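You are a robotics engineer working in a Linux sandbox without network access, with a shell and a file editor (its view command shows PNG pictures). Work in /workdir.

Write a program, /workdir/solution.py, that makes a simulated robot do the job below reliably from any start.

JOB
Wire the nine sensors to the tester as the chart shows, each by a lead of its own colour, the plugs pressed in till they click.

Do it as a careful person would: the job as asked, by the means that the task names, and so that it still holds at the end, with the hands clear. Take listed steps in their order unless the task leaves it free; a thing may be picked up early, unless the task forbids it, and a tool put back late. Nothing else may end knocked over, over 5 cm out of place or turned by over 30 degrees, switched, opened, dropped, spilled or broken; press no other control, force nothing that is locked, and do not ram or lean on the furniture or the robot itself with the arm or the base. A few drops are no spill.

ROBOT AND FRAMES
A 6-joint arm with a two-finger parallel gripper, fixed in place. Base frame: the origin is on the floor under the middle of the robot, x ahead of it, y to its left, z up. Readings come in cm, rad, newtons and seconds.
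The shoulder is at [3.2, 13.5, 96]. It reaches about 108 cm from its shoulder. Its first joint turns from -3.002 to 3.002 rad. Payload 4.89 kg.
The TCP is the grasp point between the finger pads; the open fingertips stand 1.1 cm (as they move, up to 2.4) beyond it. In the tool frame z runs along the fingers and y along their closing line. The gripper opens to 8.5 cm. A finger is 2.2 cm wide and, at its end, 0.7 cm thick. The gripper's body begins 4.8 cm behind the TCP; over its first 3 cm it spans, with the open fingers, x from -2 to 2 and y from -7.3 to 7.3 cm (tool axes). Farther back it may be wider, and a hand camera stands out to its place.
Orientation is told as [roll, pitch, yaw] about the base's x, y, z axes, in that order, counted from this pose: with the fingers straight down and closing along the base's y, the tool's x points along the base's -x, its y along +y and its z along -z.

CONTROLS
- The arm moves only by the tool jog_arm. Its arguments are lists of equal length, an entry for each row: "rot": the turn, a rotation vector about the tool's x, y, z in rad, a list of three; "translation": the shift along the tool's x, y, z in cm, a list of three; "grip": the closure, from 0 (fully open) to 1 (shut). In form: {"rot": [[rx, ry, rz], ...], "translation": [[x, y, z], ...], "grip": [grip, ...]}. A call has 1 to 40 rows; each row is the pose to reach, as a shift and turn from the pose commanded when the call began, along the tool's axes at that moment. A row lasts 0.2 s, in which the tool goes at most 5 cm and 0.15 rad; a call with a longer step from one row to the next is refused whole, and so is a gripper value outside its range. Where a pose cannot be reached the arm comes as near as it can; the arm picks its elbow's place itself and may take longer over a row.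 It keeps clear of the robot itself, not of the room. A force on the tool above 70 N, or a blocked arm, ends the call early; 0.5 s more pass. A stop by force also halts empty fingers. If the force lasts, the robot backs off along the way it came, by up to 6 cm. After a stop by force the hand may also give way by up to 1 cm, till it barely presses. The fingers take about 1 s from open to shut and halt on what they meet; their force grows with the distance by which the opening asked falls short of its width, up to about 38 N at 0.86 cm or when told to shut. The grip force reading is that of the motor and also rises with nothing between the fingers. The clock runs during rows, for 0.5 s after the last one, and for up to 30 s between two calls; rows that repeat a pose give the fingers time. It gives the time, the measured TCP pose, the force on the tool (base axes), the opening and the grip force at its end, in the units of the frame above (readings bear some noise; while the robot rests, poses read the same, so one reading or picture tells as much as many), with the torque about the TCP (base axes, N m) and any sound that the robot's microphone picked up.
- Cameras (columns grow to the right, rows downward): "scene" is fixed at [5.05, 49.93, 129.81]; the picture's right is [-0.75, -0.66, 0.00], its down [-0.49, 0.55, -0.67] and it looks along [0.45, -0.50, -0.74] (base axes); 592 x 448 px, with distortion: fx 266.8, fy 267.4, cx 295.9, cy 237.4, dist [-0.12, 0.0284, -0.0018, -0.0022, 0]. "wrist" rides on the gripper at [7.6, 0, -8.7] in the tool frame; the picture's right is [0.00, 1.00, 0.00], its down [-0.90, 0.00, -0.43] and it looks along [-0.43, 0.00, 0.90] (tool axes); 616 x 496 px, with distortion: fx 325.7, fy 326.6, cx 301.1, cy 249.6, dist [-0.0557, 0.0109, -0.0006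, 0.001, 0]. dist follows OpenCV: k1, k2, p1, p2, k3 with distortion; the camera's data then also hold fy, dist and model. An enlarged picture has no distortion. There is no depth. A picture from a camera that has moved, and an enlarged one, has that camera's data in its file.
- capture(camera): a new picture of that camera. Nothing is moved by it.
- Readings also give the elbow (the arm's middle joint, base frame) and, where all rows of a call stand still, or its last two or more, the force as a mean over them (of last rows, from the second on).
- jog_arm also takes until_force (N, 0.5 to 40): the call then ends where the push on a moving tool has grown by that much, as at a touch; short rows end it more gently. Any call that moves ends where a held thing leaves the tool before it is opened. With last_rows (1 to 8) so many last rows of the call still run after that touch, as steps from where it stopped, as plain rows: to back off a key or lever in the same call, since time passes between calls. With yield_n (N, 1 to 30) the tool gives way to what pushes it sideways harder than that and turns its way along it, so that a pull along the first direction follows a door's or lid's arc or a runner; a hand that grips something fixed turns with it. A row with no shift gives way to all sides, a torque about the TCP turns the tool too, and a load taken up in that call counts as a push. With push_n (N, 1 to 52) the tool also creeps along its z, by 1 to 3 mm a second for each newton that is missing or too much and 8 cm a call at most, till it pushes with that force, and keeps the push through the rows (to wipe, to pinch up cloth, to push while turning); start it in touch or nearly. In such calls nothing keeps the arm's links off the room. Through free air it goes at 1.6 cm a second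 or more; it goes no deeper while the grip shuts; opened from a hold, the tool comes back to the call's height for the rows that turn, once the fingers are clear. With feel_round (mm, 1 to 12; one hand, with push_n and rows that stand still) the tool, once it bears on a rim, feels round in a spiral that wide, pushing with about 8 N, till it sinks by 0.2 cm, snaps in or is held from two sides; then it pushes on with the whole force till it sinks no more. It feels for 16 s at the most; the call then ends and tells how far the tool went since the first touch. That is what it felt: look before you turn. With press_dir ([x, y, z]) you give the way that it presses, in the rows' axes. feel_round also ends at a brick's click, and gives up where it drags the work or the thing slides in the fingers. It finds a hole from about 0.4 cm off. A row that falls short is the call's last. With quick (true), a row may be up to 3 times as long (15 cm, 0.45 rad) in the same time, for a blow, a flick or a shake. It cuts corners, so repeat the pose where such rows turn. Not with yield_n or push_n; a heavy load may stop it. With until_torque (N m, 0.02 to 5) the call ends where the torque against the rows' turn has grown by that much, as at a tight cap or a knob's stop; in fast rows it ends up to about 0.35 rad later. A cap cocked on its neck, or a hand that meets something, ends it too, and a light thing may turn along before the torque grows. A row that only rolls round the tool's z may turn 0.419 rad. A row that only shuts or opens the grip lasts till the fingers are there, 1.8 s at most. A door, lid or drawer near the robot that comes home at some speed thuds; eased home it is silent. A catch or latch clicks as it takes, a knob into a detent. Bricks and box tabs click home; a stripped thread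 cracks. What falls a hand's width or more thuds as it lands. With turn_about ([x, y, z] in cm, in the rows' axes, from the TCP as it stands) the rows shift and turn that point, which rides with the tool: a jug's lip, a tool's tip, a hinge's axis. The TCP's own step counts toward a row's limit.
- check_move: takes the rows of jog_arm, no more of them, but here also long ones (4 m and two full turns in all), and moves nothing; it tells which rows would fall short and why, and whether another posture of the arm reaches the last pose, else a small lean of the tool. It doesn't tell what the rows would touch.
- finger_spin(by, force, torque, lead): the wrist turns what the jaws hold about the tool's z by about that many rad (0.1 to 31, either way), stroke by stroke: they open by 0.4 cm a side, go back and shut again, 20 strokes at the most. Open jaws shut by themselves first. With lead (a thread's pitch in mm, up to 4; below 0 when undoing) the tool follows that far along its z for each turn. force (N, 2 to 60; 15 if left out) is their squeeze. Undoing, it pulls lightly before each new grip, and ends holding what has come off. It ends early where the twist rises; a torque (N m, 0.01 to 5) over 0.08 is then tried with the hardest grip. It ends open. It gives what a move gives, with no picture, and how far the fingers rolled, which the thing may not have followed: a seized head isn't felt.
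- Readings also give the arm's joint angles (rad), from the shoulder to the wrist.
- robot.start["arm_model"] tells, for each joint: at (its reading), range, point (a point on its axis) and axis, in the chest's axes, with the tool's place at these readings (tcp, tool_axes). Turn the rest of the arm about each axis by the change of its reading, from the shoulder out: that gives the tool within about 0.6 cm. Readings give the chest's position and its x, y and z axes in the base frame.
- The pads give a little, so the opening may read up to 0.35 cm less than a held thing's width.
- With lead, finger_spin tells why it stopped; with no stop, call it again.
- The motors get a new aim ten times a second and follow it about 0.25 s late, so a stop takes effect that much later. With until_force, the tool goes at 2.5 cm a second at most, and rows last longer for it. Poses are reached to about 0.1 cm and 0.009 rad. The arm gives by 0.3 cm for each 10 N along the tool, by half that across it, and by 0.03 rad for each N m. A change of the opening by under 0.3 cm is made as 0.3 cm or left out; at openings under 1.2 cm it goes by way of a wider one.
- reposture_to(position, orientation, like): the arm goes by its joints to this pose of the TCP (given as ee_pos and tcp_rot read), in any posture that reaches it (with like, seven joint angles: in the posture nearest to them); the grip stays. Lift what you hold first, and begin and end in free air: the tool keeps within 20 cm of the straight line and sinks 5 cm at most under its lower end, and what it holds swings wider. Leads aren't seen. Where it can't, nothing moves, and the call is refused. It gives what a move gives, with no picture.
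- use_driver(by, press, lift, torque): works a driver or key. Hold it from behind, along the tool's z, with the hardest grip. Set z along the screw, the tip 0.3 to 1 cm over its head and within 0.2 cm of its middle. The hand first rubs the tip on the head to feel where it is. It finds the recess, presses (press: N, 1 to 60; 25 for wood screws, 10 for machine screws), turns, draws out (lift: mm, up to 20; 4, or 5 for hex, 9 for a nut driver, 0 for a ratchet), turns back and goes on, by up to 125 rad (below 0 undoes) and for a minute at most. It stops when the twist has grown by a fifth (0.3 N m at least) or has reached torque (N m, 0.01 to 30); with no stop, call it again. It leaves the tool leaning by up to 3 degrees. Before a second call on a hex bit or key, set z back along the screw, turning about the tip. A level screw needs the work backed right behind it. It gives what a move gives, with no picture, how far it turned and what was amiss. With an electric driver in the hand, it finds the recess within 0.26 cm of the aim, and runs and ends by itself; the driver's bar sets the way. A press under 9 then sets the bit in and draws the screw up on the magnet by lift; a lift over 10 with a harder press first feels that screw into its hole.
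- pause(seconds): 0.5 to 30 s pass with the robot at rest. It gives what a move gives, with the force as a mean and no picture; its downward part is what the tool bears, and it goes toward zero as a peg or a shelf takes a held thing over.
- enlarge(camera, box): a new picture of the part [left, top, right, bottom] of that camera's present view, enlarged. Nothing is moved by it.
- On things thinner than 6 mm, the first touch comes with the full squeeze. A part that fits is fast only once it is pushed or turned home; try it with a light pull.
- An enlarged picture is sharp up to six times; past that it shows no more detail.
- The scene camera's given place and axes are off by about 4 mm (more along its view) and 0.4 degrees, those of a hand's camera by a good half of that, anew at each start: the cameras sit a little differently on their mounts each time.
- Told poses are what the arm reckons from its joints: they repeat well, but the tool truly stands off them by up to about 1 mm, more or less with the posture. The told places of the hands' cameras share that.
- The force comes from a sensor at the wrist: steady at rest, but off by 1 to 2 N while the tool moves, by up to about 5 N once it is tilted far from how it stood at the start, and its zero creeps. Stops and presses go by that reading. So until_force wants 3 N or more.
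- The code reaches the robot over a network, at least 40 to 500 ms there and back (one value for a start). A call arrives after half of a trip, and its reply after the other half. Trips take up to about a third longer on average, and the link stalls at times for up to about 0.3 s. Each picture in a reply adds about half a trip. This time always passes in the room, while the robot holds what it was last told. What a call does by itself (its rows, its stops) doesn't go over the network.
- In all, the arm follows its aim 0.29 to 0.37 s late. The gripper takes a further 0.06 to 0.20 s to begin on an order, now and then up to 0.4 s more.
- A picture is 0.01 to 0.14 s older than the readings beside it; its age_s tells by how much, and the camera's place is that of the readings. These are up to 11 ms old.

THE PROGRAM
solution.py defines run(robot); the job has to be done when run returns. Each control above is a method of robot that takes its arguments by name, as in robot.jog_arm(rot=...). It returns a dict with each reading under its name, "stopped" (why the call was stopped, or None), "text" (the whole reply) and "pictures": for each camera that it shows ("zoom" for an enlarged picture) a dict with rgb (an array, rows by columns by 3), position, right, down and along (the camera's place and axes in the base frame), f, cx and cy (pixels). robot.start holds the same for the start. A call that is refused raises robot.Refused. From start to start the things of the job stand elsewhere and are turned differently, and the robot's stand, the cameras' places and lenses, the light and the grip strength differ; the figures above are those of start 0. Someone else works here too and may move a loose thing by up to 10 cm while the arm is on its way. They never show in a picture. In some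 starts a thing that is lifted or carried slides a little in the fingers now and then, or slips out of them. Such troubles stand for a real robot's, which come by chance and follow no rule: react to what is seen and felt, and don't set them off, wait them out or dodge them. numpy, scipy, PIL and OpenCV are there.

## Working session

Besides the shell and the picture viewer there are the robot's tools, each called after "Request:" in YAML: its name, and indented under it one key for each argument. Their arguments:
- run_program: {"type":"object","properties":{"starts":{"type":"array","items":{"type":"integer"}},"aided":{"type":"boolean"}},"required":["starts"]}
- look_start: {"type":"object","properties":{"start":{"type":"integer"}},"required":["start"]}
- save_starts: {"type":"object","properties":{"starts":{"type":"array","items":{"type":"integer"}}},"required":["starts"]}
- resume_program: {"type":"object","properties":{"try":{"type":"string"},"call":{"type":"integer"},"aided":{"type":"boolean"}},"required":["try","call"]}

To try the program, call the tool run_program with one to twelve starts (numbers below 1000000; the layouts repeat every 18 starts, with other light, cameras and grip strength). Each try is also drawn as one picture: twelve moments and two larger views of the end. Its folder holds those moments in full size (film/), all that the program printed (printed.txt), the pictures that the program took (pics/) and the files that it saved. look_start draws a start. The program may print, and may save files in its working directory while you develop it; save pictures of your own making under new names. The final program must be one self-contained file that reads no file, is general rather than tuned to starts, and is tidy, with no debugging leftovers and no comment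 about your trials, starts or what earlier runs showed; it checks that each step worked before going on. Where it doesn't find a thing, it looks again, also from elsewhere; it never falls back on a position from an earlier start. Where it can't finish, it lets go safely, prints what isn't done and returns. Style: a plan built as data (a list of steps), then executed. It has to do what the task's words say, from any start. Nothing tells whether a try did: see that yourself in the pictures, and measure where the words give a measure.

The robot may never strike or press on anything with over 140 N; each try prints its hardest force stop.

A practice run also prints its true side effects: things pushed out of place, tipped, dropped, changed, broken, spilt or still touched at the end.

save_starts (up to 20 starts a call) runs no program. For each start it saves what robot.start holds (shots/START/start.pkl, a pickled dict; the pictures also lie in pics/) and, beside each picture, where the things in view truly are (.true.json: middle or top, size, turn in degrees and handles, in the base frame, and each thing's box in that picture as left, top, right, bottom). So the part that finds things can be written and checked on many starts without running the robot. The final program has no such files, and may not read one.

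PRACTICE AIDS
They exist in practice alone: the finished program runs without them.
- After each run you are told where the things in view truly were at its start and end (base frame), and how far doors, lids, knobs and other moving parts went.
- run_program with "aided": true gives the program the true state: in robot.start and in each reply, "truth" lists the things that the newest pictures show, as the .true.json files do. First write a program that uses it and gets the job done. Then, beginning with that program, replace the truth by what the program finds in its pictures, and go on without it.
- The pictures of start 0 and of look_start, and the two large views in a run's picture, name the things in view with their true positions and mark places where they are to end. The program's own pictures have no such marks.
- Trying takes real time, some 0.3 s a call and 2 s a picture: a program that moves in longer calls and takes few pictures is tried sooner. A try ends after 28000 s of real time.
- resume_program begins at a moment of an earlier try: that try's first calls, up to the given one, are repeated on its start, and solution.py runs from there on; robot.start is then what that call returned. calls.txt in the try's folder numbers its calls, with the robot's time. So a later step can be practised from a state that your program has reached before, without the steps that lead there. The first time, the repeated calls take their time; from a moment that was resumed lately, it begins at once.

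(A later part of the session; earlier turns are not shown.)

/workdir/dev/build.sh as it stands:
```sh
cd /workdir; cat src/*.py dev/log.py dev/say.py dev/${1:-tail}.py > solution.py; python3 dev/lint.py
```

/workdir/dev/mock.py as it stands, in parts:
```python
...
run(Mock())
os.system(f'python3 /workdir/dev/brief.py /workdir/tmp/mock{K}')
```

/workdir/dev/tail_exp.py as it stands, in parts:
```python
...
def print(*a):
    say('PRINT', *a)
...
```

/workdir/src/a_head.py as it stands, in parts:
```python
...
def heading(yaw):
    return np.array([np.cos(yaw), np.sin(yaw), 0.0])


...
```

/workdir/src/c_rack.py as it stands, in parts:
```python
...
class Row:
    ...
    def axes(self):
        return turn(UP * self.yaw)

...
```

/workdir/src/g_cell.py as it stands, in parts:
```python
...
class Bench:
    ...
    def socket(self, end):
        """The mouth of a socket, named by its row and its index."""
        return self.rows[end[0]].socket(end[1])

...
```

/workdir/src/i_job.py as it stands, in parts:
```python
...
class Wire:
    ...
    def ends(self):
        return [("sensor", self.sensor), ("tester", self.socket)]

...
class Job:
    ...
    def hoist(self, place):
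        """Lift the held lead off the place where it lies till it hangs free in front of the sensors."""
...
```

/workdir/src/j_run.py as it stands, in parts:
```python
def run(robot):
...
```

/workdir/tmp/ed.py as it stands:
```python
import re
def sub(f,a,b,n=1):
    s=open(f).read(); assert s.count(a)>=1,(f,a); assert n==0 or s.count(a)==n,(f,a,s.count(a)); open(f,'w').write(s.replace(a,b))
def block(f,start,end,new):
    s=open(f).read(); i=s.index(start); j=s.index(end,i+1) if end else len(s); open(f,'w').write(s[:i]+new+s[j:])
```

```bash
cd /workdir && cat > tmp/e7.py <<'E'
exec(open('tmp/ed.py').read())
block('src/i_job.py','''            slant = np.arccos(12''','''        else:
            self.hoist(self.under''','''            side = np.sign(wire.lane @ bench.frame.axes[:, 1])
            place = bench.socket(wire.ends[0]) + bench.frame.axes @ [-11.5, side * np.sqrt(wire.reach ** 2 - 144), 0]
            way = heading(bench.frame.yaw - side * np.radians(74))
''')
E
python3 tmp/e7.py; sh dev/build.sh; (python3 dev/mock.py 16 0.15 2 & python3 dev/mock.py 4 0.15 3; wait) 2>&1 | grep -oE '!!.*|PRINT.*|CLEAR -[^<]*' | cut -c1-100 | head -20
```

```text
PRINT Checking the plugs: something is in the way. <823>PRINT All nine sensors are wired.  end ['823
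PRINT All nine sensors are wired.  end ['977', '0', '16']
```

Request:
run_program:
  starts: [9,17,2,14,1,3,16,7]
  aided: true

```text
start 9: the program ran to its end; ended at 1353 s after 491 calls; force stops 0; side effects: none; picture: runs/018_start9/film.png
truly, at the start (base frame, cm): red lead middle [63.5, 19.4, 74.3]; red plug middle [62.9, 9.8, 74.7], turned 69.0 degrees; red plug middle [66.3, 11.9, 74.7], turned -119.0 degrees; yellow lead middle [60.6, 34.3, 74.3]; yellow plug middle [57.9, 25.2, 74.7], turned -107.0 degrees; yellow plug middle [61.9, 24.9, 74.7], turned 174.0 degrees; blue lead middle [67.7, -29.3, 74.6]; blue plug middle [63.4, -22.2, 74.7], turned -117.0 degrees; blue plug middle [67.2, -21.0, 74.7], turned -31.0 degrees; red lead middle [78.0, 34.4, 74.3]; red plug middle [78.0, 25.0, 74.7], turned -79.0 degrees; red plug middle [81.9, 25.8, 74.7], turned -43.0 degrees; yellow lead middle [66.4, -18.3, 75.0]; yellow plug middle [62.5, -14.3, 74.7], turned 179.0 degrees; yellow plug middle [66.4, -13.6, 74.7], turned -145.0 degrees; blue lead middle [76.8, -44.1, 74.3]
truly, at the end (base frame, cm): red lead middle [83.8, -7.0, 86.2]; red plug middle [75.5, -14.0, 82.1], turned -75.0 degrees; red plug middle [86.1, 2.1, 82.7], turned -117.0 degrees; yellow lead middle [82.2, -10.4, 85.5]; yellow plug middle [75.5, -18.0, 82.0], turned -76.0 degrees; yellow plug middle [86.0, -6.0, 82.4], turned -72.0 degrees; blue lead middle [77.4, -7.4, 86.4]; blue plug middle [75.5, 2.0, 82.0], turned -90.0 degrees; blue plug middle [86.0, -14.0, 82.4], turned 78.0 degrees; red lead middle [83.4, 7.2, 85.8]; red plug middle [86.0, 6.0, 82.4], turned 70.0 degrees; red plug middle [75.5, 10.0, 82.0], turned 75.0 degrees; yellow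 lead middle [82.4, 1.8, 83.5]; yellow plug middle [75.5, 6.0, 82.0], turned -150.0 degrees; yellow plug middle [86.0, -1.9, 82.5], turned -111.0 degrees; blue lead middle [82.9, -19.5, 86.1]

start 17: the program ran to its end; ended at 1432 s after 512 calls; force stops 0; side effects: none; picture: runs/018_start17/film.png
truly, at the start (base frame, cm): red lead middle [69.4, 35.5, 74.5]; red plug middle [63.7, 28.1, 74.7], turned -39.0 degrees; red plug middle [67.3, 26.3, 74.7], turned 27.0 degrees; yellow lead middle [52.2, 37.1, 74.3]; yellow plug middle [54.3, 27.9, 74.7], turned -97.0 degrees; yellow plug middle [57.9, 29.6, 74.7], turned -55.0 degrees; blue lead middle [57.9, -22.6, 74.4]; blue plug middle [58.7, -13.2, 74.7], turned -168.0 degrees; blue plug middle [62.6, -14.2, 74.7], turned 172.0 degrees; red lead middle [70.7, 40.6, 75.7]; red plug middle [71.2, 31.2, 74.9], turned -173.0 degrees; red plug middle [73.4, 32.1, 74.9], turned -163.0 degrees; yellow lead middle [59.6, -5.6, 74.3]; yellow plug middle [55.1, 2.7, 74.7], turned 90.0 degrees; yellow plug middle [59.0, 3.8, 74.7], turned -83.0 degrees; blue lead middle [74.2, -34.0, 74.3]
truly, at the end (base frame, cm): red lead middle [73.4, 5.5, 87.0]; red plug middle [70.5, -4.1, 82.1], turned -89.0 degrees; red plug middle [81.0, 12.0, 82.4], turned 64.0 degrees; yellow lead middle [78.9, 1.3, 84.0]; yellow plug middle [70.5, 3.9, 82.0], turned -76.0 degrees; yellow plug middle [81.0, 0.0, 82.4], turned -51.0 degrees; blue lead middle [76.1, 4.0, 85.0]; blue plug middle [81.0, -4.0, 82.4], turned 123.0 degrees; blue plug middle [70.5, 12.0, 82.0], turned 105.0 degrees; red lead middle [78.3, 16.9, 85.6]; red plug middle [81.0, 16.0, 82.4], turned 62.0 degrees; red plug middle [70.5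, 20.0, 82.0], turned 75.0 degrees; yellow lead middle [74.1, -0.1, 84.8]; yellow plug middle [81.0, 4.0, 82.4], turned -125.0 degrees; yellow plug middle [70.5, -8.1, 82.1], turned 100.0 degrees; blue lead middle [78.3, -8.5, 85.0]

start 2: the program ran to its end; ended at 2196 s after 868 calls; force stops 0; side effects: none; picture: runs/018_start2/film.png
truly, at the start (base frame, cm): red lead middle [59.9, 26.1, 74.5]; red plug middle [59.0, 16.2, 74.7], turned 164.0 degrees; red plug middle [62.3, 17.7, 74.7], turned -98.0 degrees; yellow lead middle [50.6, 15.0, 74.3]; yellow plug middle [49.2, 5.7, 74.7], turned -88.0 degrees; yellow plug middle [53.2, 5.9, 74.7], turned -52.0 degrees; blue lead middle [49.7, -37.7, 74.3]; blue plug middle [48.4, -28.3, 74.7], turned -91.0 degrees; blue plug middle [52.4, -28.5, 74.7], turned -26.0 degrees; red lead middle [63.7, 24.9, 75.7]; red plug middle [67.5, 16.3, 74.7], turned -155.0 degrees; red plug middle [68.9, 17.5, 74.9], turned -142.0 degrees; yellow lead middle [51.2, -15.5, 74.3]; yellow plug middle [50.3, -6.1, 74.7], turned -93.0 degrees; yellow plug middle [54.2, -6.6, 74.7], turned -28.0 degrees; blue lead middle [68.1, -46.0, 74.4]
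truly, at the end (base frame, cm): red lead middle [67.9, -9.4, 87.3]; red plug middle [65.5, -19.0, 82.0], turned -90.0 degrees; red plug middle [76.0, -3.0, 82.4], turned 56.0 degrees; yellow lead middle [68.8, -14.6, 87.1]; yellow plug middle [65.5, -23.1, 82.1], turned -77.0 degrees; yellow plug middle [76.0, -11.0, 82.4], turned 48.0 degrees; blue lead middle [69.8, -12.0, 86.7]; blue plug middle [65.5, -3.0, 82.0], turned -105.0 degrees; blue plug middle [76.0, -19.0, 82.6], turned 123.0 degrees; red lead middle [54.6, 24.3, 75.8]; red plug middle [62.7, 19.4, 74.7], turned -118.0 degrees; red plug middle [62.9, 21.0, 74.9], turned -111.0 degrees; yellow lead middle [74.4, -14.7, 85.6]; yellow plug middle [65.5, -10.9, 82.1], turned -103.0 degrees; yellow plug middle [76.0, -15.0, 82.4], turned -147.0 degrees; blue lead middle [68.7, -24.4, 86.2]

start 14: the program ran to its end; ended at 1405 s after 562 calls; force stops 0; side effects: none; picture: runs/018_start14/film.png
truly, at the start (base frame, cm): red lead middle [53.4, 19.0, 74.3]; red plug middle [48.9, 10.5, 74.7], turned 73.0 degrees; red plug middle [52.8, 9.8, 74.7], turned 6.0 degrees; yellow lead middle [48.0, 33.6, 74.3]; yellow plug middle [48.2, 24.2, 74.7], turned -78.0 degrees; yellow plug middle [52.1, 25.1, 74.7], turned -109.0 degrees; blue lead middle [51.7, -41.6, 74.3]; blue plug middle [49.4, -32.4, 74.7], turned -59.0 degrees; blue plug middle [53.4, -32.3, 74.7], turned 12.0 degrees; red lead middle [72.9, 30.7, 74.5]; red plug middle [66.0, 24.5, 74.7], turned -45.0 degrees; red plug middle [69.4, 21.8, 74.7], turned -15.0 degrees; yellow lead middle [55.8, -7.4, 74.3]; yellow plug middle [55.0, 2.1, 74.7], turned -94.0 degrees; yellow plug middle [58.9, 1.6, 74.7],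 turned -29.0 degrees; blue lead middle [70.3, -41.1, 74.3]
truly, at the end (base frame, cm): red lead middle [73.3, -6.8, 84.5]; red plug middle [65.5, -14.0, 82.0], turned -75.0 degrees; red plug middle [76.0, 2.0, 82.4], turned -123.0 degrees; yellow lead middle [70.7, -9.4, 89.7]; yellow plug middle [76.0, -10.1, 82.5], turned 48.0 degrees; yellow plug middle [65.5, -6.0, 82.1], turned 76.0 degrees; blue lead middle [71.2, -6.3, 85.2]; blue plug middle [76.0, -14.0, 82.4], turned 123.0 degrees; blue plug middle [65.5, 1.9, 82.0], turned 105.0 degrees; red lead middle [67.7, 6.2, 87.7]; red plug middle [65.5, -2.0, 82.0], turned -90.0 degrees; red plug middle [76.0, 10.0, 82.4], turned 48.0 degrees; yellow lead middle [69.2, -1.1, 85.1]; yellow plug middle [65.5, 6.0, 82.0], turned -105.0 degrees; yellow plug middle [76.0, -2.0, 82.4], turned 144.0 degrees; blue lead middle [73.1, -18.5, 85.4]

start 1: the program ran to its end; ended at 1319 s after 523 calls; force stops 0; side effects: none; picture: runs/018_start1/film.png
truly, at the start (base frame, cm): red lead middle [67.2, 36.7, 74.3]; red plug middle [62.7, 28.4, 74.7], turned -119.0 degrees; red plug middle [66.5, 27.3, 74.7], turned -55.0 degrees; yellow lead middle [57.8, 30.8, 74.3]; yellow plug middle [57.2, 21.4, 74.7], turned -94.0 degrees; yellow plug middle [61.2, 22.0, 74.7], turned -30.0 degrees; blue lead middle [59.3, -28.1, 74.3]; blue plug middle [56.2, -19.5, 74.7], turned -135.0 degrees; blue plug middle [60.1, -18.5, 74.7], turned 81.0 degrees; red lead middle [73.4, 36.6, 74.3]; red plug middle [70.5, 27.7, 74.7], turned -129.0 degrees; red plug middle [74.4, 27.2, 74.7], turned 66.0 degrees; yellow lead middle [60.1, -10.8, 74.3]; yellow plug middle [58.0, -1.8, 74.7], turned -115.0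 degrees; yellow plug middle [62.0, -1.4, 74.7], turned -89.0 degrees; blue lead middle [76.4, -39.4, 74.3]
truly, at the end (base frame, cm): red lead middle [73.7, 0.6, 85.6]; red plug middle [70.5, -9.0, 82.0], turned -76.0 degrees; red plug middle [81.0, 7.0, 82.4], turned 57.0 degrees; yellow lead middle [77.0, -4.7, 84.7]; yellow plug middle [70.6, -13.0, 82.2], turned -76.0 degrees; yellow plug middle [81.0, -1.0, 82.5], turned -49.0 degrees; blue lead middle [73.0, -2.1, 86.1]; blue plug middle [70.5, 7.0, 82.0], turned -90.0 degrees; blue plug middle [81.0, -9.0, 82.4], turned 117.0 degrees; red lead middle [78.6, 11.9, 85.7]; red plug middle [81.0, 11.0, 82.4], turned 55.0 degrees; red plug middle [70.5, 15.0, 82.0], turned 75.0 degrees; yellow lead middle [74.2, 4.7, 84.2]; yellow plug middle [70.5, 11.1, 82.1], turned -104.0 degrees; yellow plug middle [81.0, 3.0, 82.4], turned 40.0 degrees; blue lead middle [77.7, -13.9, 85.7]

start 3: the program ran to its end; ended at 1452 s after 511 calls; force stops 0; side effects: none; picture: runs/018_start3/film.png
truly, at the start (base frame, cm): red lead middle [61.9, 35.1, 74.3]; red plug middle [60.1, 25.9, 74.7], turned -90.0 degrees; red plug middle [64.1, 26.0, 74.7], turned -54.0 degrees; yellow lead middle [54.6, 31.2, 74.3]; yellow plug middle [50.2, 22.8, 74.7], turned -107.0 degrees; yellow plug middle [54.0, 21.7, 74.7], turned -71.0 degrees; blue lead middle [45.5, -38.5, 74.2]; blue plug middle [49.0, -29.7, 74.7], turned -122.0 degrees; blue plug middle [52.4, -31.9, 74.7], turned -21.0 degrees; red lead middle [68.6, 39.2, 74.3]; red plug middle [67.9, 29.8, 74.7], turned -83.0 degrees; red plug middle [71.9, 30.3, 74.7], turned -47.0 degrees; yellow lead middle [54.3, -12.9, 74.3]; yellow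 plug middle [51.9, -4.9, 74.7], turned -130.0 degrees; yellow plug middle [55.9, -4.5, 74.7], turned -63.0 degrees; blue lead middle [56.6, -28.1, 74.3]
truly, at the end (base frame, cm): red lead middle [68.9, 0.9, 86.5]; red plug middle [65.5, -8.9, 82.1], turned -77.0 degrees; red plug middle [76.0, 7.0, 82.4], turned 56.0 degrees; yellow lead middle [74.4, -6.4, 85.1]; yellow plug middle [65.5, -13.0, 82.0], turned -75.0 degrees; yellow plug middle [76.1, -1.0, 82.6], turned -126.0 degrees; blue lead middle [74.3, -15.6, 85.0]; blue plug middle [76.0, -13.0, 82.4], turned 43.0 degrees; blue plug middle [65.5, -17.0, 82.0], turned 105.0 degrees; red lead middle [73.5, 11.3, 85.2]; red plug middle [76.0, 11.0, 82.4], turned 18.0 degrees; red plug middle [65.5, 15.0, 82.0], turned 76.0 degrees; yellow lead middle [68.2, 5.1, 83.3]; yellow plug middle [65.4, 11.0, 82.1], turned -104.0 degrees; yellow plug middle [76.0, 3.0, 82.4], turned 54.0 degrees; blue lead middle [68.2, -2.4, 87.1]

start 16: the program ran to its end; ended at 1507 s after 547 calls; force stops 0; side effects: none; picture: runs/018_start16/film.png
truly, at the start (base frame, cm): red lead middle [56.3, 18.8, 74.8]; red plug middle [49.4, 12.0, 74.7], turned 57.0 degrees; red plug middle [53.2, 10.7, 74.7], turned 152.0 degrees; yellow lead middle [49.0, 30.3, 74.3]; yellow plug middle [51.6, 21.2, 74.7], turned -93.0 degrees; yellow plug middle [55.1, 23.1, 74.7], turned 118.0 degrees; blue lead middle [54.2, -35.1, 74.3]; blue plug middle [52.1, -25.9, 74.7], turned -86.0 degrees; blue plug middle [56.1, -25.8, 74.7], turned -21.0 degrees; red lead middle [57.3, 25.9, 74.3]; red plug middle [61.0, 17.2, 74.7], turned 105.0 degrees; red plug middle [64.3, 19.5, 74.7], turned 6.0 degrees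; yellow lead middle [52.5, -5.5, 74.3]; yellow plug middle [50.6, 3.8, 74.7], turned -88.0 degrees; yellow plug middle [54.6, 3.8, 74.7], turned -23.0 degrees; blue lead middle [70.9, -40.3, 74.3]
truly, at the end (base frame, cm): red lead middle [74.3, -8.2, 83.8]; red plug middle [65.6, -14.0, 82.1], turned -75.0 degrees; red plug middle [76.1, 1.9, 82.5], turned -124.0 degrees; yellow lead middle [73.4, -10.9, 84.3]; yellow plug middle [65.5, -18.0, 82.1], turned -77.0 degrees; yellow plug middle [75.9, -6.0, 82.6], turned -137.0 degrees; blue lead middle [68.3, -7.6, 87.1]; blue plug middle [65.5, 2.0, 82.0], turned -90.0 degrees; blue plug middle [76.0, -14.0, 82.4], turned 123.0 degrees; red lead middle [73.5, 6.2, 85.4]; red plug middle [76.0, 5.9, 82.6], turned 17.0 degrees; red plug middle [65.5, 10.0, 82.0], turned 76.0 degrees; yellow lead middle [68.5, -1.2, 86.0]; yellow plug middle [65.6, 6.0, 82.1], turned -104.0 degrees; yellow plug middle [76.0, -2.0, 82.4], turned 144.0 degrees; blue lead middle [73.1, -18.3, 85.1]

start 7: the program ran to its end; ended at 3040 s after 1314 calls; force stops 0; side effects: pt lead8 a on the floor; pt lead8 b on the floor; pt lead3 a is still touched; pt lead3 is still touched; picture: runs/018_start7/film.png
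truly, at the start (base frame, cm): red lead middle [58.6, 30.0, 74.3]; red plug middle [58.7, 20.6, 74.7], turned -78.0 degrees; red plug middle [62.6, 21.5, 74.7], turned -42.0 degrees; yellow lead middle [69.7, 37.4, 74.3]; yellow plug middle [66.9, 28.4, 74.7], turned -97.0 degrees; yellow plug middle [70.9, 28.0, 74.7], turned -60.0 degrees; blue lead middle [57.1, -21.3, 74.3]; blue plug middle [59.2, -12.1, 74.7], turned -23.0 degrees; blue plug middle [62.8, -13.7, 74.7], turned 9.0 degrees; red lead middle [82.9, 42.7, 74.3]; red plug middle [77.6, 34.6, 74.7], turned 64.0 degrees; red plug middle [81.8, 33.6, 74.7], turned -137.0 degrees; yellow lead middle [63.6, -6.1, 74.3]; yellow plug middle [63.8, 3.4, 74.7], turned -81.0 degrees; yellow plug middle [67.5, 1.8, 74.7], turned -69.0 degrees; blue lead middle [81.6, -35.1, 74.7]
truly, at the end (base frame, cm): red lead middle [79.3, 4.8, 84.3]; red plug middle [75.5, -4.0, 82.0], turned -75.0 degrees; red plug middle [86.0, 12.0, 82.4], turned 71.0 degrees; yellow lead middle [81.8, -0.1, 84.6]; yellow plug middle [75.6, -8.0, 82.1], turned -76.0 degrees; yellow plug middle [86.0, 4.0, 82.4], turned -64.0 degrees; blue lead middle [81.0, 2.7, 85.4]; blue plug middle [86.0, -4.0, 82.5], turned -172.0 degrees; blue plug middle [75.5, 12.0, 82.0], turned 90.0 degrees; red lead middle [79.4, 16.1, 86.5]; red plug middle [86.0, 16.0, 82.7], turned -89.0 degrees; red plug middle [75.5, 20.0, 82.0], turned 126.0 degrees; yellow lead middle [82.5, 11.9, 84.5]; yellow plug middle [75.5, 16.0, 82.1], turned -105.0 degrees; yellow plug middle [86.0, 8.0, 82.4], turned -74.0 degrees; blue lead middle [86.7, -26.5, 75.6]
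```

```bash
cd /workdir; mkdir -p bak/r018 && cp src/* bak/r018/; cat > dev/odd.py <<'E'
"""brief, but only wires that were not routine"""
import sys,re,subprocess
t=subprocess.run(['python3','/workdir/dev/brief.py',*sys.argv[1:]],capture_output=True,text=True).stdout
ok=re.compile(r'^\[\d+\] \S+ c-?\d: P(60|55|50)\S* h\d+ \S{0,4}\* y\S+ M<\d+>\([^)]*\)( P(60|55|50)\S*)+ h\d+ y\S+ \S{0,4}\*')
for l in t.split('\n'):
    m=ok.match(l)
    print(' ok'+l[m.end():] if m else '\n'+re.sub(r'/m0\.\d,0\.[89]','',l),end='')
print()
E
python3 dev/odd.py runs/018_*
```

```text
== runs/018_start1 ok ok ok ok ok ok ok ok ok D3 D1 D1 D1 D1 D1 D1 D1 D1 D1 D1 D1 <498>RESEAT ('sensor', 3) D5 D2 D1 D1 D1 D1 D1 D0 <523>PRINT All nine sensors are wired.  end ['523', '1319', '2398']
== runs/018_start14 ok
[69] 7-C c-1: P60 h59 h54 -.6* y105/124 M<96>(20 -2 t9 d28 r0) P55 P15/c5 h12 P50/c2 P15/c5 h28 P45/c3 P45/c4 h46 y-123 -.5*
[158] 1-B c1: P60 h59 -.5* y-105/-124 M<185>(21 -1 t-14 d15 r2) P50 h56 y-163 h50 -.2* R R R R R R R
[216] 8-E c1: P60 h58 * y105/124 M<242>(17 4 t-5) P50 !<247>not_where_it_was M<257>(16 3 t29 d3 r-20) P15/c5 h15 P45/c4 h44 y131/2 -.5* ok
[347] 3-G c-1: P60 h59 -.8* R R R R R y105/124 M<379>(22 -1 t-13) P50 h50 y123 -.8* ok
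[454] 6-J c1: P60 h59 -.5* y-90/-124 M<481>(22 -1 t-10) P50 h50 y116 h47 -.5* ok D2 D0 D2 D0 <562>PRINT All nine sensors are wired.  end ['562', '1405', '2573']
== runs/018_start16 ok
[69] 7-C c-1: P60 h59 -.7* y105/124 M<96>(18 -4 t6 d19 r-2) P-15/c6 h3 P45/c4 P45/c4 h60 y-123 -.3*
[138] 8-E c-1: P60 h59 -.6* y105/124 M<165>(21 -2 t7 d28 r-5) P55 h47 y139/2 -.5>-.8 H7 S(w0.5 z0.5 F39) S(w0.6 z0.1 F50) h42 -.5* R R R R R R R ok ok ok
[373] 3-G c1: P60 h60 h70 -.1>-.1 h59 -.3* y-90/-124 M<410>(22 -2 t-15) P50 h52 y123 h49 * ok ok D3 D0 D2 D1 D1 D1 D0 <547>PRINT All nine sensors are wired.  end ['547', '1507', '2750']
== runs/018_start17 ok
[73] 3-G c-1: P60 h60 -.3* y105/128 M<100>(22 -2 t9 d28 r-1) P55 !<105>not_where_it_was M<115>(22 -1 t-7) P50 h50 y123 -.5* ok ok ok ok
[342] 7-C c-1: P60 h59 -.1>-.2 h59 -.2* y90/124 M<379>(22 -3 t-15) P50 h52 y-116 -.4* ok ok D4 D0 D4 D0 <512>PRINT All nine sensors are wired.  end ['512', '1432', '2556']
== runs/018_start2 ok
[68] 5-F c1: P60 h60 * y-105/-124 M<94>(22 -1 t-13) P50 h54 y-148 h51 -.4* ok ok ok
[271] 2-D c1: P60 <275>MISS [-0.07 -0. 1.07] 3.8 !<275>hold_of_the_plug
[281] 2-D c1: P60 <285>MISS [-0.03 0.06 1.11] 3.8 !<285>hold_of_the_plug
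[291] 2-D c1: P60 <295>MISS [ 0.04 -0.04 1.08] 3.8 !<295>hold_of_the_plug
[301] 2-D c-1: P55 <305>MISS [-0.05 0.07 1.06] 3.8 !<305>hold_of_the_plug
[311] 2-D c1: P60 <315>MISS [-0.01 0.07 1.08] 3.8 !<315>hold_of_the_plug
[321] 2-D c-1: P60 <325>MISS [ 0.06 -0.02 1.07] 3.8 !<325>hold_of_the_plug
[331] 2-D c1: P60 <335>MISS [-0.04 0. 1.09] 3.8 !<335>hold_of_the_plug
[341] 2-D c-1: P60 <345>MISS [-0.07 0. 1.09] 3.8 !<345>hold_of_the_plug
[351] 2-D c1: P55 <355>MISS [0. 0.04 1.02] 3.8 !<355>hold_of_the_plug
[361] 2-D c1: P60 <365>MISS [-0.04 -0.05 1.08] 3.84 !<365>hold_of_the_plug
[371] 2-D c-1: P60 <375>MISS [-0.05 0.04 1.07] 3.8 !<375>hold_of_the_plug
[381] 2-D c1: P55 <385>MISS [-0.02 -0.02 1.05] 3.84 !<385>hold_of_the_plug <389>PRINT Wiring 2-D: it did not work in several attempts.
[391] 7-C c-1: P60/c2 h59 -.3* R R y90/124 M<420>(22 -1 t-8) P50 h52 y-123 -.5* ok
[494] 4-A c-1: P60 <498>MISS [-0.03 -0. 1.11] 3.8 !<498>hold_of_the_plug
[504] 4-A c-1: P60 <508>MISS [-0.01 0.05 1.07] 3.8 !<508>hold_of_the_plug
[514] 4-A c-1: P60 <518>MISS [-0.02 0.02 1.08] 3.8 !<518>hold_of_the_plug
[524] 4-A c-1: P60 <528>MISS [-0. 0. 1.09] 3.84 !<528>hold_of_the_plug
[534] 4-A c-1: P60 <538>MISS [0.04 0.05 1.07] 3.84 !<538>hold_of_the_plug
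[544] 4-A c-1: P60 <548>MISS [0.03 0.04 1.07] 3.84 !<548>hold_of_the_plug
[554] 4-A c1: P60 <558>MISS [ 0. -0.06 1.04] 3.84 !<558>hold_of_the_plug
[564] 4-A c-1: P60 <568>MISS [0.02 0.03 1.08] 3.84 !<568>hold_of_the_plug
[574] 4-A c-1: P60 <578>MISS [0.07 0.01 1.06] 3.84 !<578>hold_of_the_plug
[584] 4-A c1: P60 <588>MISS [ 0.02 -0. 1.08] 3.84 !<588>hold_of_the_plug
[594] 4-A c1: P60 <598>MISS [-0.03 0.02 1.07] 3.84 !<598>hold_of_the_plug
[604] 4-A c-1: P60 <608>MISS [0.05 0.04 1.06] 3.84 !<608>hold_of_the_plug <612>PRINT Wiring 4-A: it did not work in several attempts. D3 D1 D1 D1 D0
[624] 2-D c-0: P55 <628>MISS [0.06 0.02 1.06] 3.76 !<628>hold_of_the_plug
[634] 2-D c1: P60 <638>MISS [-0.06 -0.04 1.08] 3.88 !<638>hold_of_the_plug
[644] 2-D c1: P55 <648>MISS [-0.05 -0.01 1.05] 3.76 !<648>hold_of_the_plug
[654] 2-D c1: P60 <658>MISS [ 0.03 -0.04 1.07] 3.76 !<658>hold_of_the_plug
[664] 2-D c1: P60 <668>MISS [-0.01 -0.04 1.08] 3.76 !<668>hold_of_the_plug
[674] 2-D c1: P60 <678>MISS [0.04 0.04 1.06] 3.8 !<678>hold_of_the_plug
[684] 2-D c1: P60 <688>MISS [0.05 0.07 1.06] 3.8 !<688>hold_of_the_plug
[694] 2-D c1: P60 <698>MISS [0.03 0.08 1.08] 3.8 !<698>hold_of_the_plug
[704] 2-D c1: P60 <708>MISS [ 0.05 -0. 1.08] 3.8 !<708>hold_of_the_plug
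[714] 2-D c1: P60 <718>MISS [0.04 0.05 1.07] 3.8 !<718>hold_of_the_plug
[724] 2-D c1: P60 <728>MISS [-0.03 -0.06 1.07] 3.8 !<728>hold_of_the_plug
[734] 2-D c1: P60 <738>MISS [-0.02 0.01 1.08] 3.84 !<738>hold_of_the_plug <742>PRINT Wiring 2-D: it did not work in several attempts.
[744] 4-A c-1: P60 <748>MISS [-0.08 -0.01 1.07] 3.84 !<748>hold_of_the_plug
[754] 4-A c1: P60 <758>MISS [-0.02 -0.04 1. ] 3.84 !<758>hold_of_the_plug
[764] 4-A c-1: P60 <768>MISS [-0.03 0.03 1.07] 3.84 !<768>hold_of_the_plug
[774] 4-A c1: P60 <778>MISS [0.03 0.06 1.1 ] 3.84 !<778>hold_of_the_plug
[784] 4-A c-1: P60 <788>MISS [ 0.06 -0.02 1.09] 3.84 !<788>hold_of_the_plug
[794] 4-A c1: P60 <798>MISS [ 0.05 -0. 1.1 ] 3.84 !<798>hold_of_the_plug
[804] 4-A c-1: P60 <808>MISS [ 0.02 -0.01 1.06] 3.84 !<808>hold_of_the_plug
[814] 4-A c1: P60 <818>MISS [-0.01 -0.07 0.98] 3.84 !<818>hold_of_the_plug
[824] 4-A c1: P60 <828>MISS [0.03 0.08 1.09] 3.84 !<828>hold_of_the_plug
[834] 4-A c1: P60 <838>MISS [0.01 0.03 1.11] 3.84 !<838>hold_of_the_plug
[844] 4-A c1: P60 <848>MISS [-0. -0. 1.08] 3.88 !<848>hold_of_the_plug
[854] 4-A c1: P60 <858>MISS [-0.03 -0.02 1.08] 3.76 !<858>hold_of_the_plug <862>PRINT Wiring 4-A: it did not work in several attempts. D2 D0 <868>PRINT Not wired: 2-D, 4-A.  end ['868', '2196', '3179']
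== runs/018_start3 ok ok ok ok
[220] 4-A c-1: P45/c5 h44 h41 -.5>-1.2 H10 S(w0.7 z0.1 F42) S(w0.7 z0.1 F64) h41 -.4>-.9 H10 S(w0.7 z-0.1 F38)* y105/124 M<279>(21 -2 t-25 d32 r-1) P55 h50 y-131 -.5* ok
[353] 3-G c1: P60 h59 h56 -.2* y-90/-124 M<380>(22 -1 t-9) P50 h51 y123 -.8*
[404] 9-H c-1: P60 h60 h55 -.8* y105/124 M<431>(22 -2 t6 d30 r-2) P55 h52 y133/1 -.7* ok D2 D0 D2 D0 <511>PRINT All nine sensors are wired.  end ['511', '1452', '2766']
== runs/018_start7
[18] 2-D c1: P60 h59 -.8* y-105/-128 M<45>(16 -3 t15 d25 r5) P45/c2 h43 y105 -.5*
[68] 7-C c-1: P60 h59 h56 -.5* y105/124 M<95>(22 -1 t-12 d19 r-1) P50 h58 y-108 -.5*
[119] 1-B c1: P15/c5 h14 P60 P60 P60 h70 h67 -.8* y-105/-124 M<169>(22 -1 t-14) P50 h56 y-103/2 h51 -.0>-1.0 H1 h58 !<192>slid_in_the_fingers M<209>(12 7 t58 d1 r53) P15/c5 P15/c5 h- P15/c5 h15 P15/c5 h14 !<250>badly_in_the_fingers M<265>(21 1 t43) P15/c5 h14 P15/c5 h14 P15/c5 h14 !<304>badly_in_the_fingers M<319>(20 1 t40) <323>UNPLUGGED h55 * y-105/-116 M<341>(18 2 t38) P15/c5 h14 P15/c5 h14 P15/c5 h14 !<380>badly_in_the_fingers M<395>(20 4 t48) P15/c5 h15 P15/c5 h14 P15/c5 h14 !<434>badly_in_the_fingers M<449>(20 3 t49) P15/c5 h14 P15/c5 h14 P15/c5 h15 !<488>badly_in_the_fingers M<503>(20 4 t48) <507>UNPLUGGED h60 -.6* y-105/-124 M<526>(19 1 t38) P15/c5 h13 P15/c5 h14 P15/c5 h15 !<565>badly_in_the_fingers M<580>(21 1 t37) P15/c5 h14 P15/c5 h14 P15/c5 h14 !<619>badly_in_the_fingers M<634>(20 1 t41) P15/c5 h14 P15/c5 h14 P15/c5 h14 !<673>badly_in_the_fingers <682>PRINT Wiring 1-B: it did not work in several attempts. ok ok ok
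[843] 3-G c-1: P60 h60 -.2* y90/124 M<870>(18 -2 t26 d16 r5) P50/c2 !<876>not_where_it_was M<886>(12 -2 t33 d34 r-41) P15/c5 h12 P50/c2 !<909>not_where_it_was M<919>(10 -1 t62 d36 r-53) P45/c4 h44 y101 -.7*
[942] 9-H c1: !<945>not_where_it_was
[951] 9-H c1: P15/c5 <955>MISS [ 0.04 -0.02 1.07] 2.6 !<955>hold_of_the_plug
[961] 9-H c-0: P45/c18 h- !<971>out_of_the_fingers
[979] 9-H c1: P30/c5 <983>MISS [-0.08 -0.01 1.07] 3.8 !<983>hold_of_the_plug
[989] 9-H c1: P30/c5 <993>MISS [0.05 0.02 1.05] 3.8 !<993>hold_of_the_plug
[999] 9-H c1: P30/c5 <1003>MISS [0.01 0.06 1.04] 3.8 !<1003>hold_of_the_plug
[1009] 9-H c1: P15/c5 <1013>MISS [ 0.07 -0.06 1.17] 2.6 !<1013>hold_of_the_plug
[1019] 9-H c1: P15/c5 <1023>MISS [0.02 0.02 1.15] 2.6 !<1023>hold_of_the_plug
[1029] 9-H c1: P15/c5 <1033>MISS [-0.01 0.04 1.17] 2.6 !<1033>hold_of_the_plug
[1039] 9-H c1: P15/c5 <1043>MISS [-0.03 -0.03 1.16] 2.6 !<1043>hold_of_the_plug
[1049] 9-H c1: P15/c5 <1053>MISS [-0.03 -0.01 1.15] 2.6 !<1053>hold_of_the_plug
[1059] 9-H c1: P15/c5 <1063>MISS [0. 0.01 1.15] 2.6 !<1063>hold_of_the_plug <1067>PRINT Wiring 9-H: it did not work in several attempts.
[1069] 6-J c1: P15/c5 <1073>MISS [ 0.01 -0.04 1.17] 2.6 !<1073>hold_of_the_plug
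[1079] 6-J c1: P15/c5 <1083>MISS [ 0.04 -0. 1.16] 2.6 !<1083>hold_of_the_plug
[1089] 6-J c1: P15/c5 <1093>MISS [0.04 0.04 1.18] 2.6 !<1093>hold_of_the_plug
[1099] 6-J c1: P15/c5 <1103>MISS [0.04 0.02 1.14] 2.6 !<1103>hold_of_the_plug
[1109] 6-J c1: P15/c5 <1113>MISS [0.01 0.03 1.14] 2.6 !<1113>hold_of_the_plug
[1119] 6-J c1: P15/c5 <1123>MISS [-0.03 -0.03 1.16] 2.6 !<1123>hold_of_the_plug
[1129] 6-J c1: P15/c5 <1133>MISS [0.02 0.06 1.15] 2.6 !<1133>hold_of_the_plug
[1139] 6-J c1: P15/c5 <1143>MISS [0.01 0.01 1.17] 2.6 !<1143>hold_of_the_plug
[1149] 6-J c1: P15/c5 <1153>MISS [-0. -0.03 1.15] 2.6 !<1153>hold_of_the_plug
[1159] 6-J c1: P15/c5 <1163>MISS [-0.01 -0.01 1.16] 2.6 !<1163>hold_of_the_plug
[1169] 6-J c1: P15/c5 <1173>MISS [0.03 0.01 1.17] 2.6 !<1173>hold_of_the_plug
[1179] 6-J c1: P15/c5 <1183>MISS [-0.05 0.04 1.15] 2.6 !<1183>hold_of_the_plug <1187>PRINT Wiring 6-J: it did not work in several attempts. D2 D0 M<1197>(20 0 t52) <1201>UNPLUGGED h59 -.6* y-158/124 m- M<1224>(4 -4 t4 d16 r-1) <1228>UNPLUGGED h60 -.6* y-53/172 M<1247>(13 1 t28) P45 h44 y2/3 -.4>-.6 H8 S(w0.5 z0.5 F30) S(w0.5 z0.4 F41) h35 !<1280>slid_in_the_fingers M<1297>(9 -8 t-26 d21 r-1) P55 h52 y2/4 -.3>-.8
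!! File "solution.py", line 1775, in call
!! if _time.time() - s.t0 > 4200 and name == 'jog_arm': raise RuntimeError('dev time limit')
!! RuntimeError: dev time limit  end ['1313', '3040', '4202']
== runs/018_start9
[18] 2-D c1C: P60 h55 -.5* y-150/-124 M<45>(4 0 t15 d70 r3) P55/c3 h52 y113 -.5>-1.0 H8 S(w0.5 z0.4 F32)* ok
[124] 1-B c1: P60 h59 h55 -.8* y-105/-124 M<151>(22 -1 t-13 d14 r1) P50 h56 y-111/2 -.5* ok ok ok ok
[378] 9-H c-1: P60 h60 h55 -.8* y105/124 M<405>(22 -1 t-13) P50 h52 y88/2 -.3*
[429] 6-J c1: P45/c3 h45 -.7* y0/-124 M<457>(21 -3 t-4) P45/c3 h45 y79 -.5* D3 D1 D0 D4 D1 D0 <491>PRINT All nine sensors are wired.  end ['491', '1353', '2379']
```

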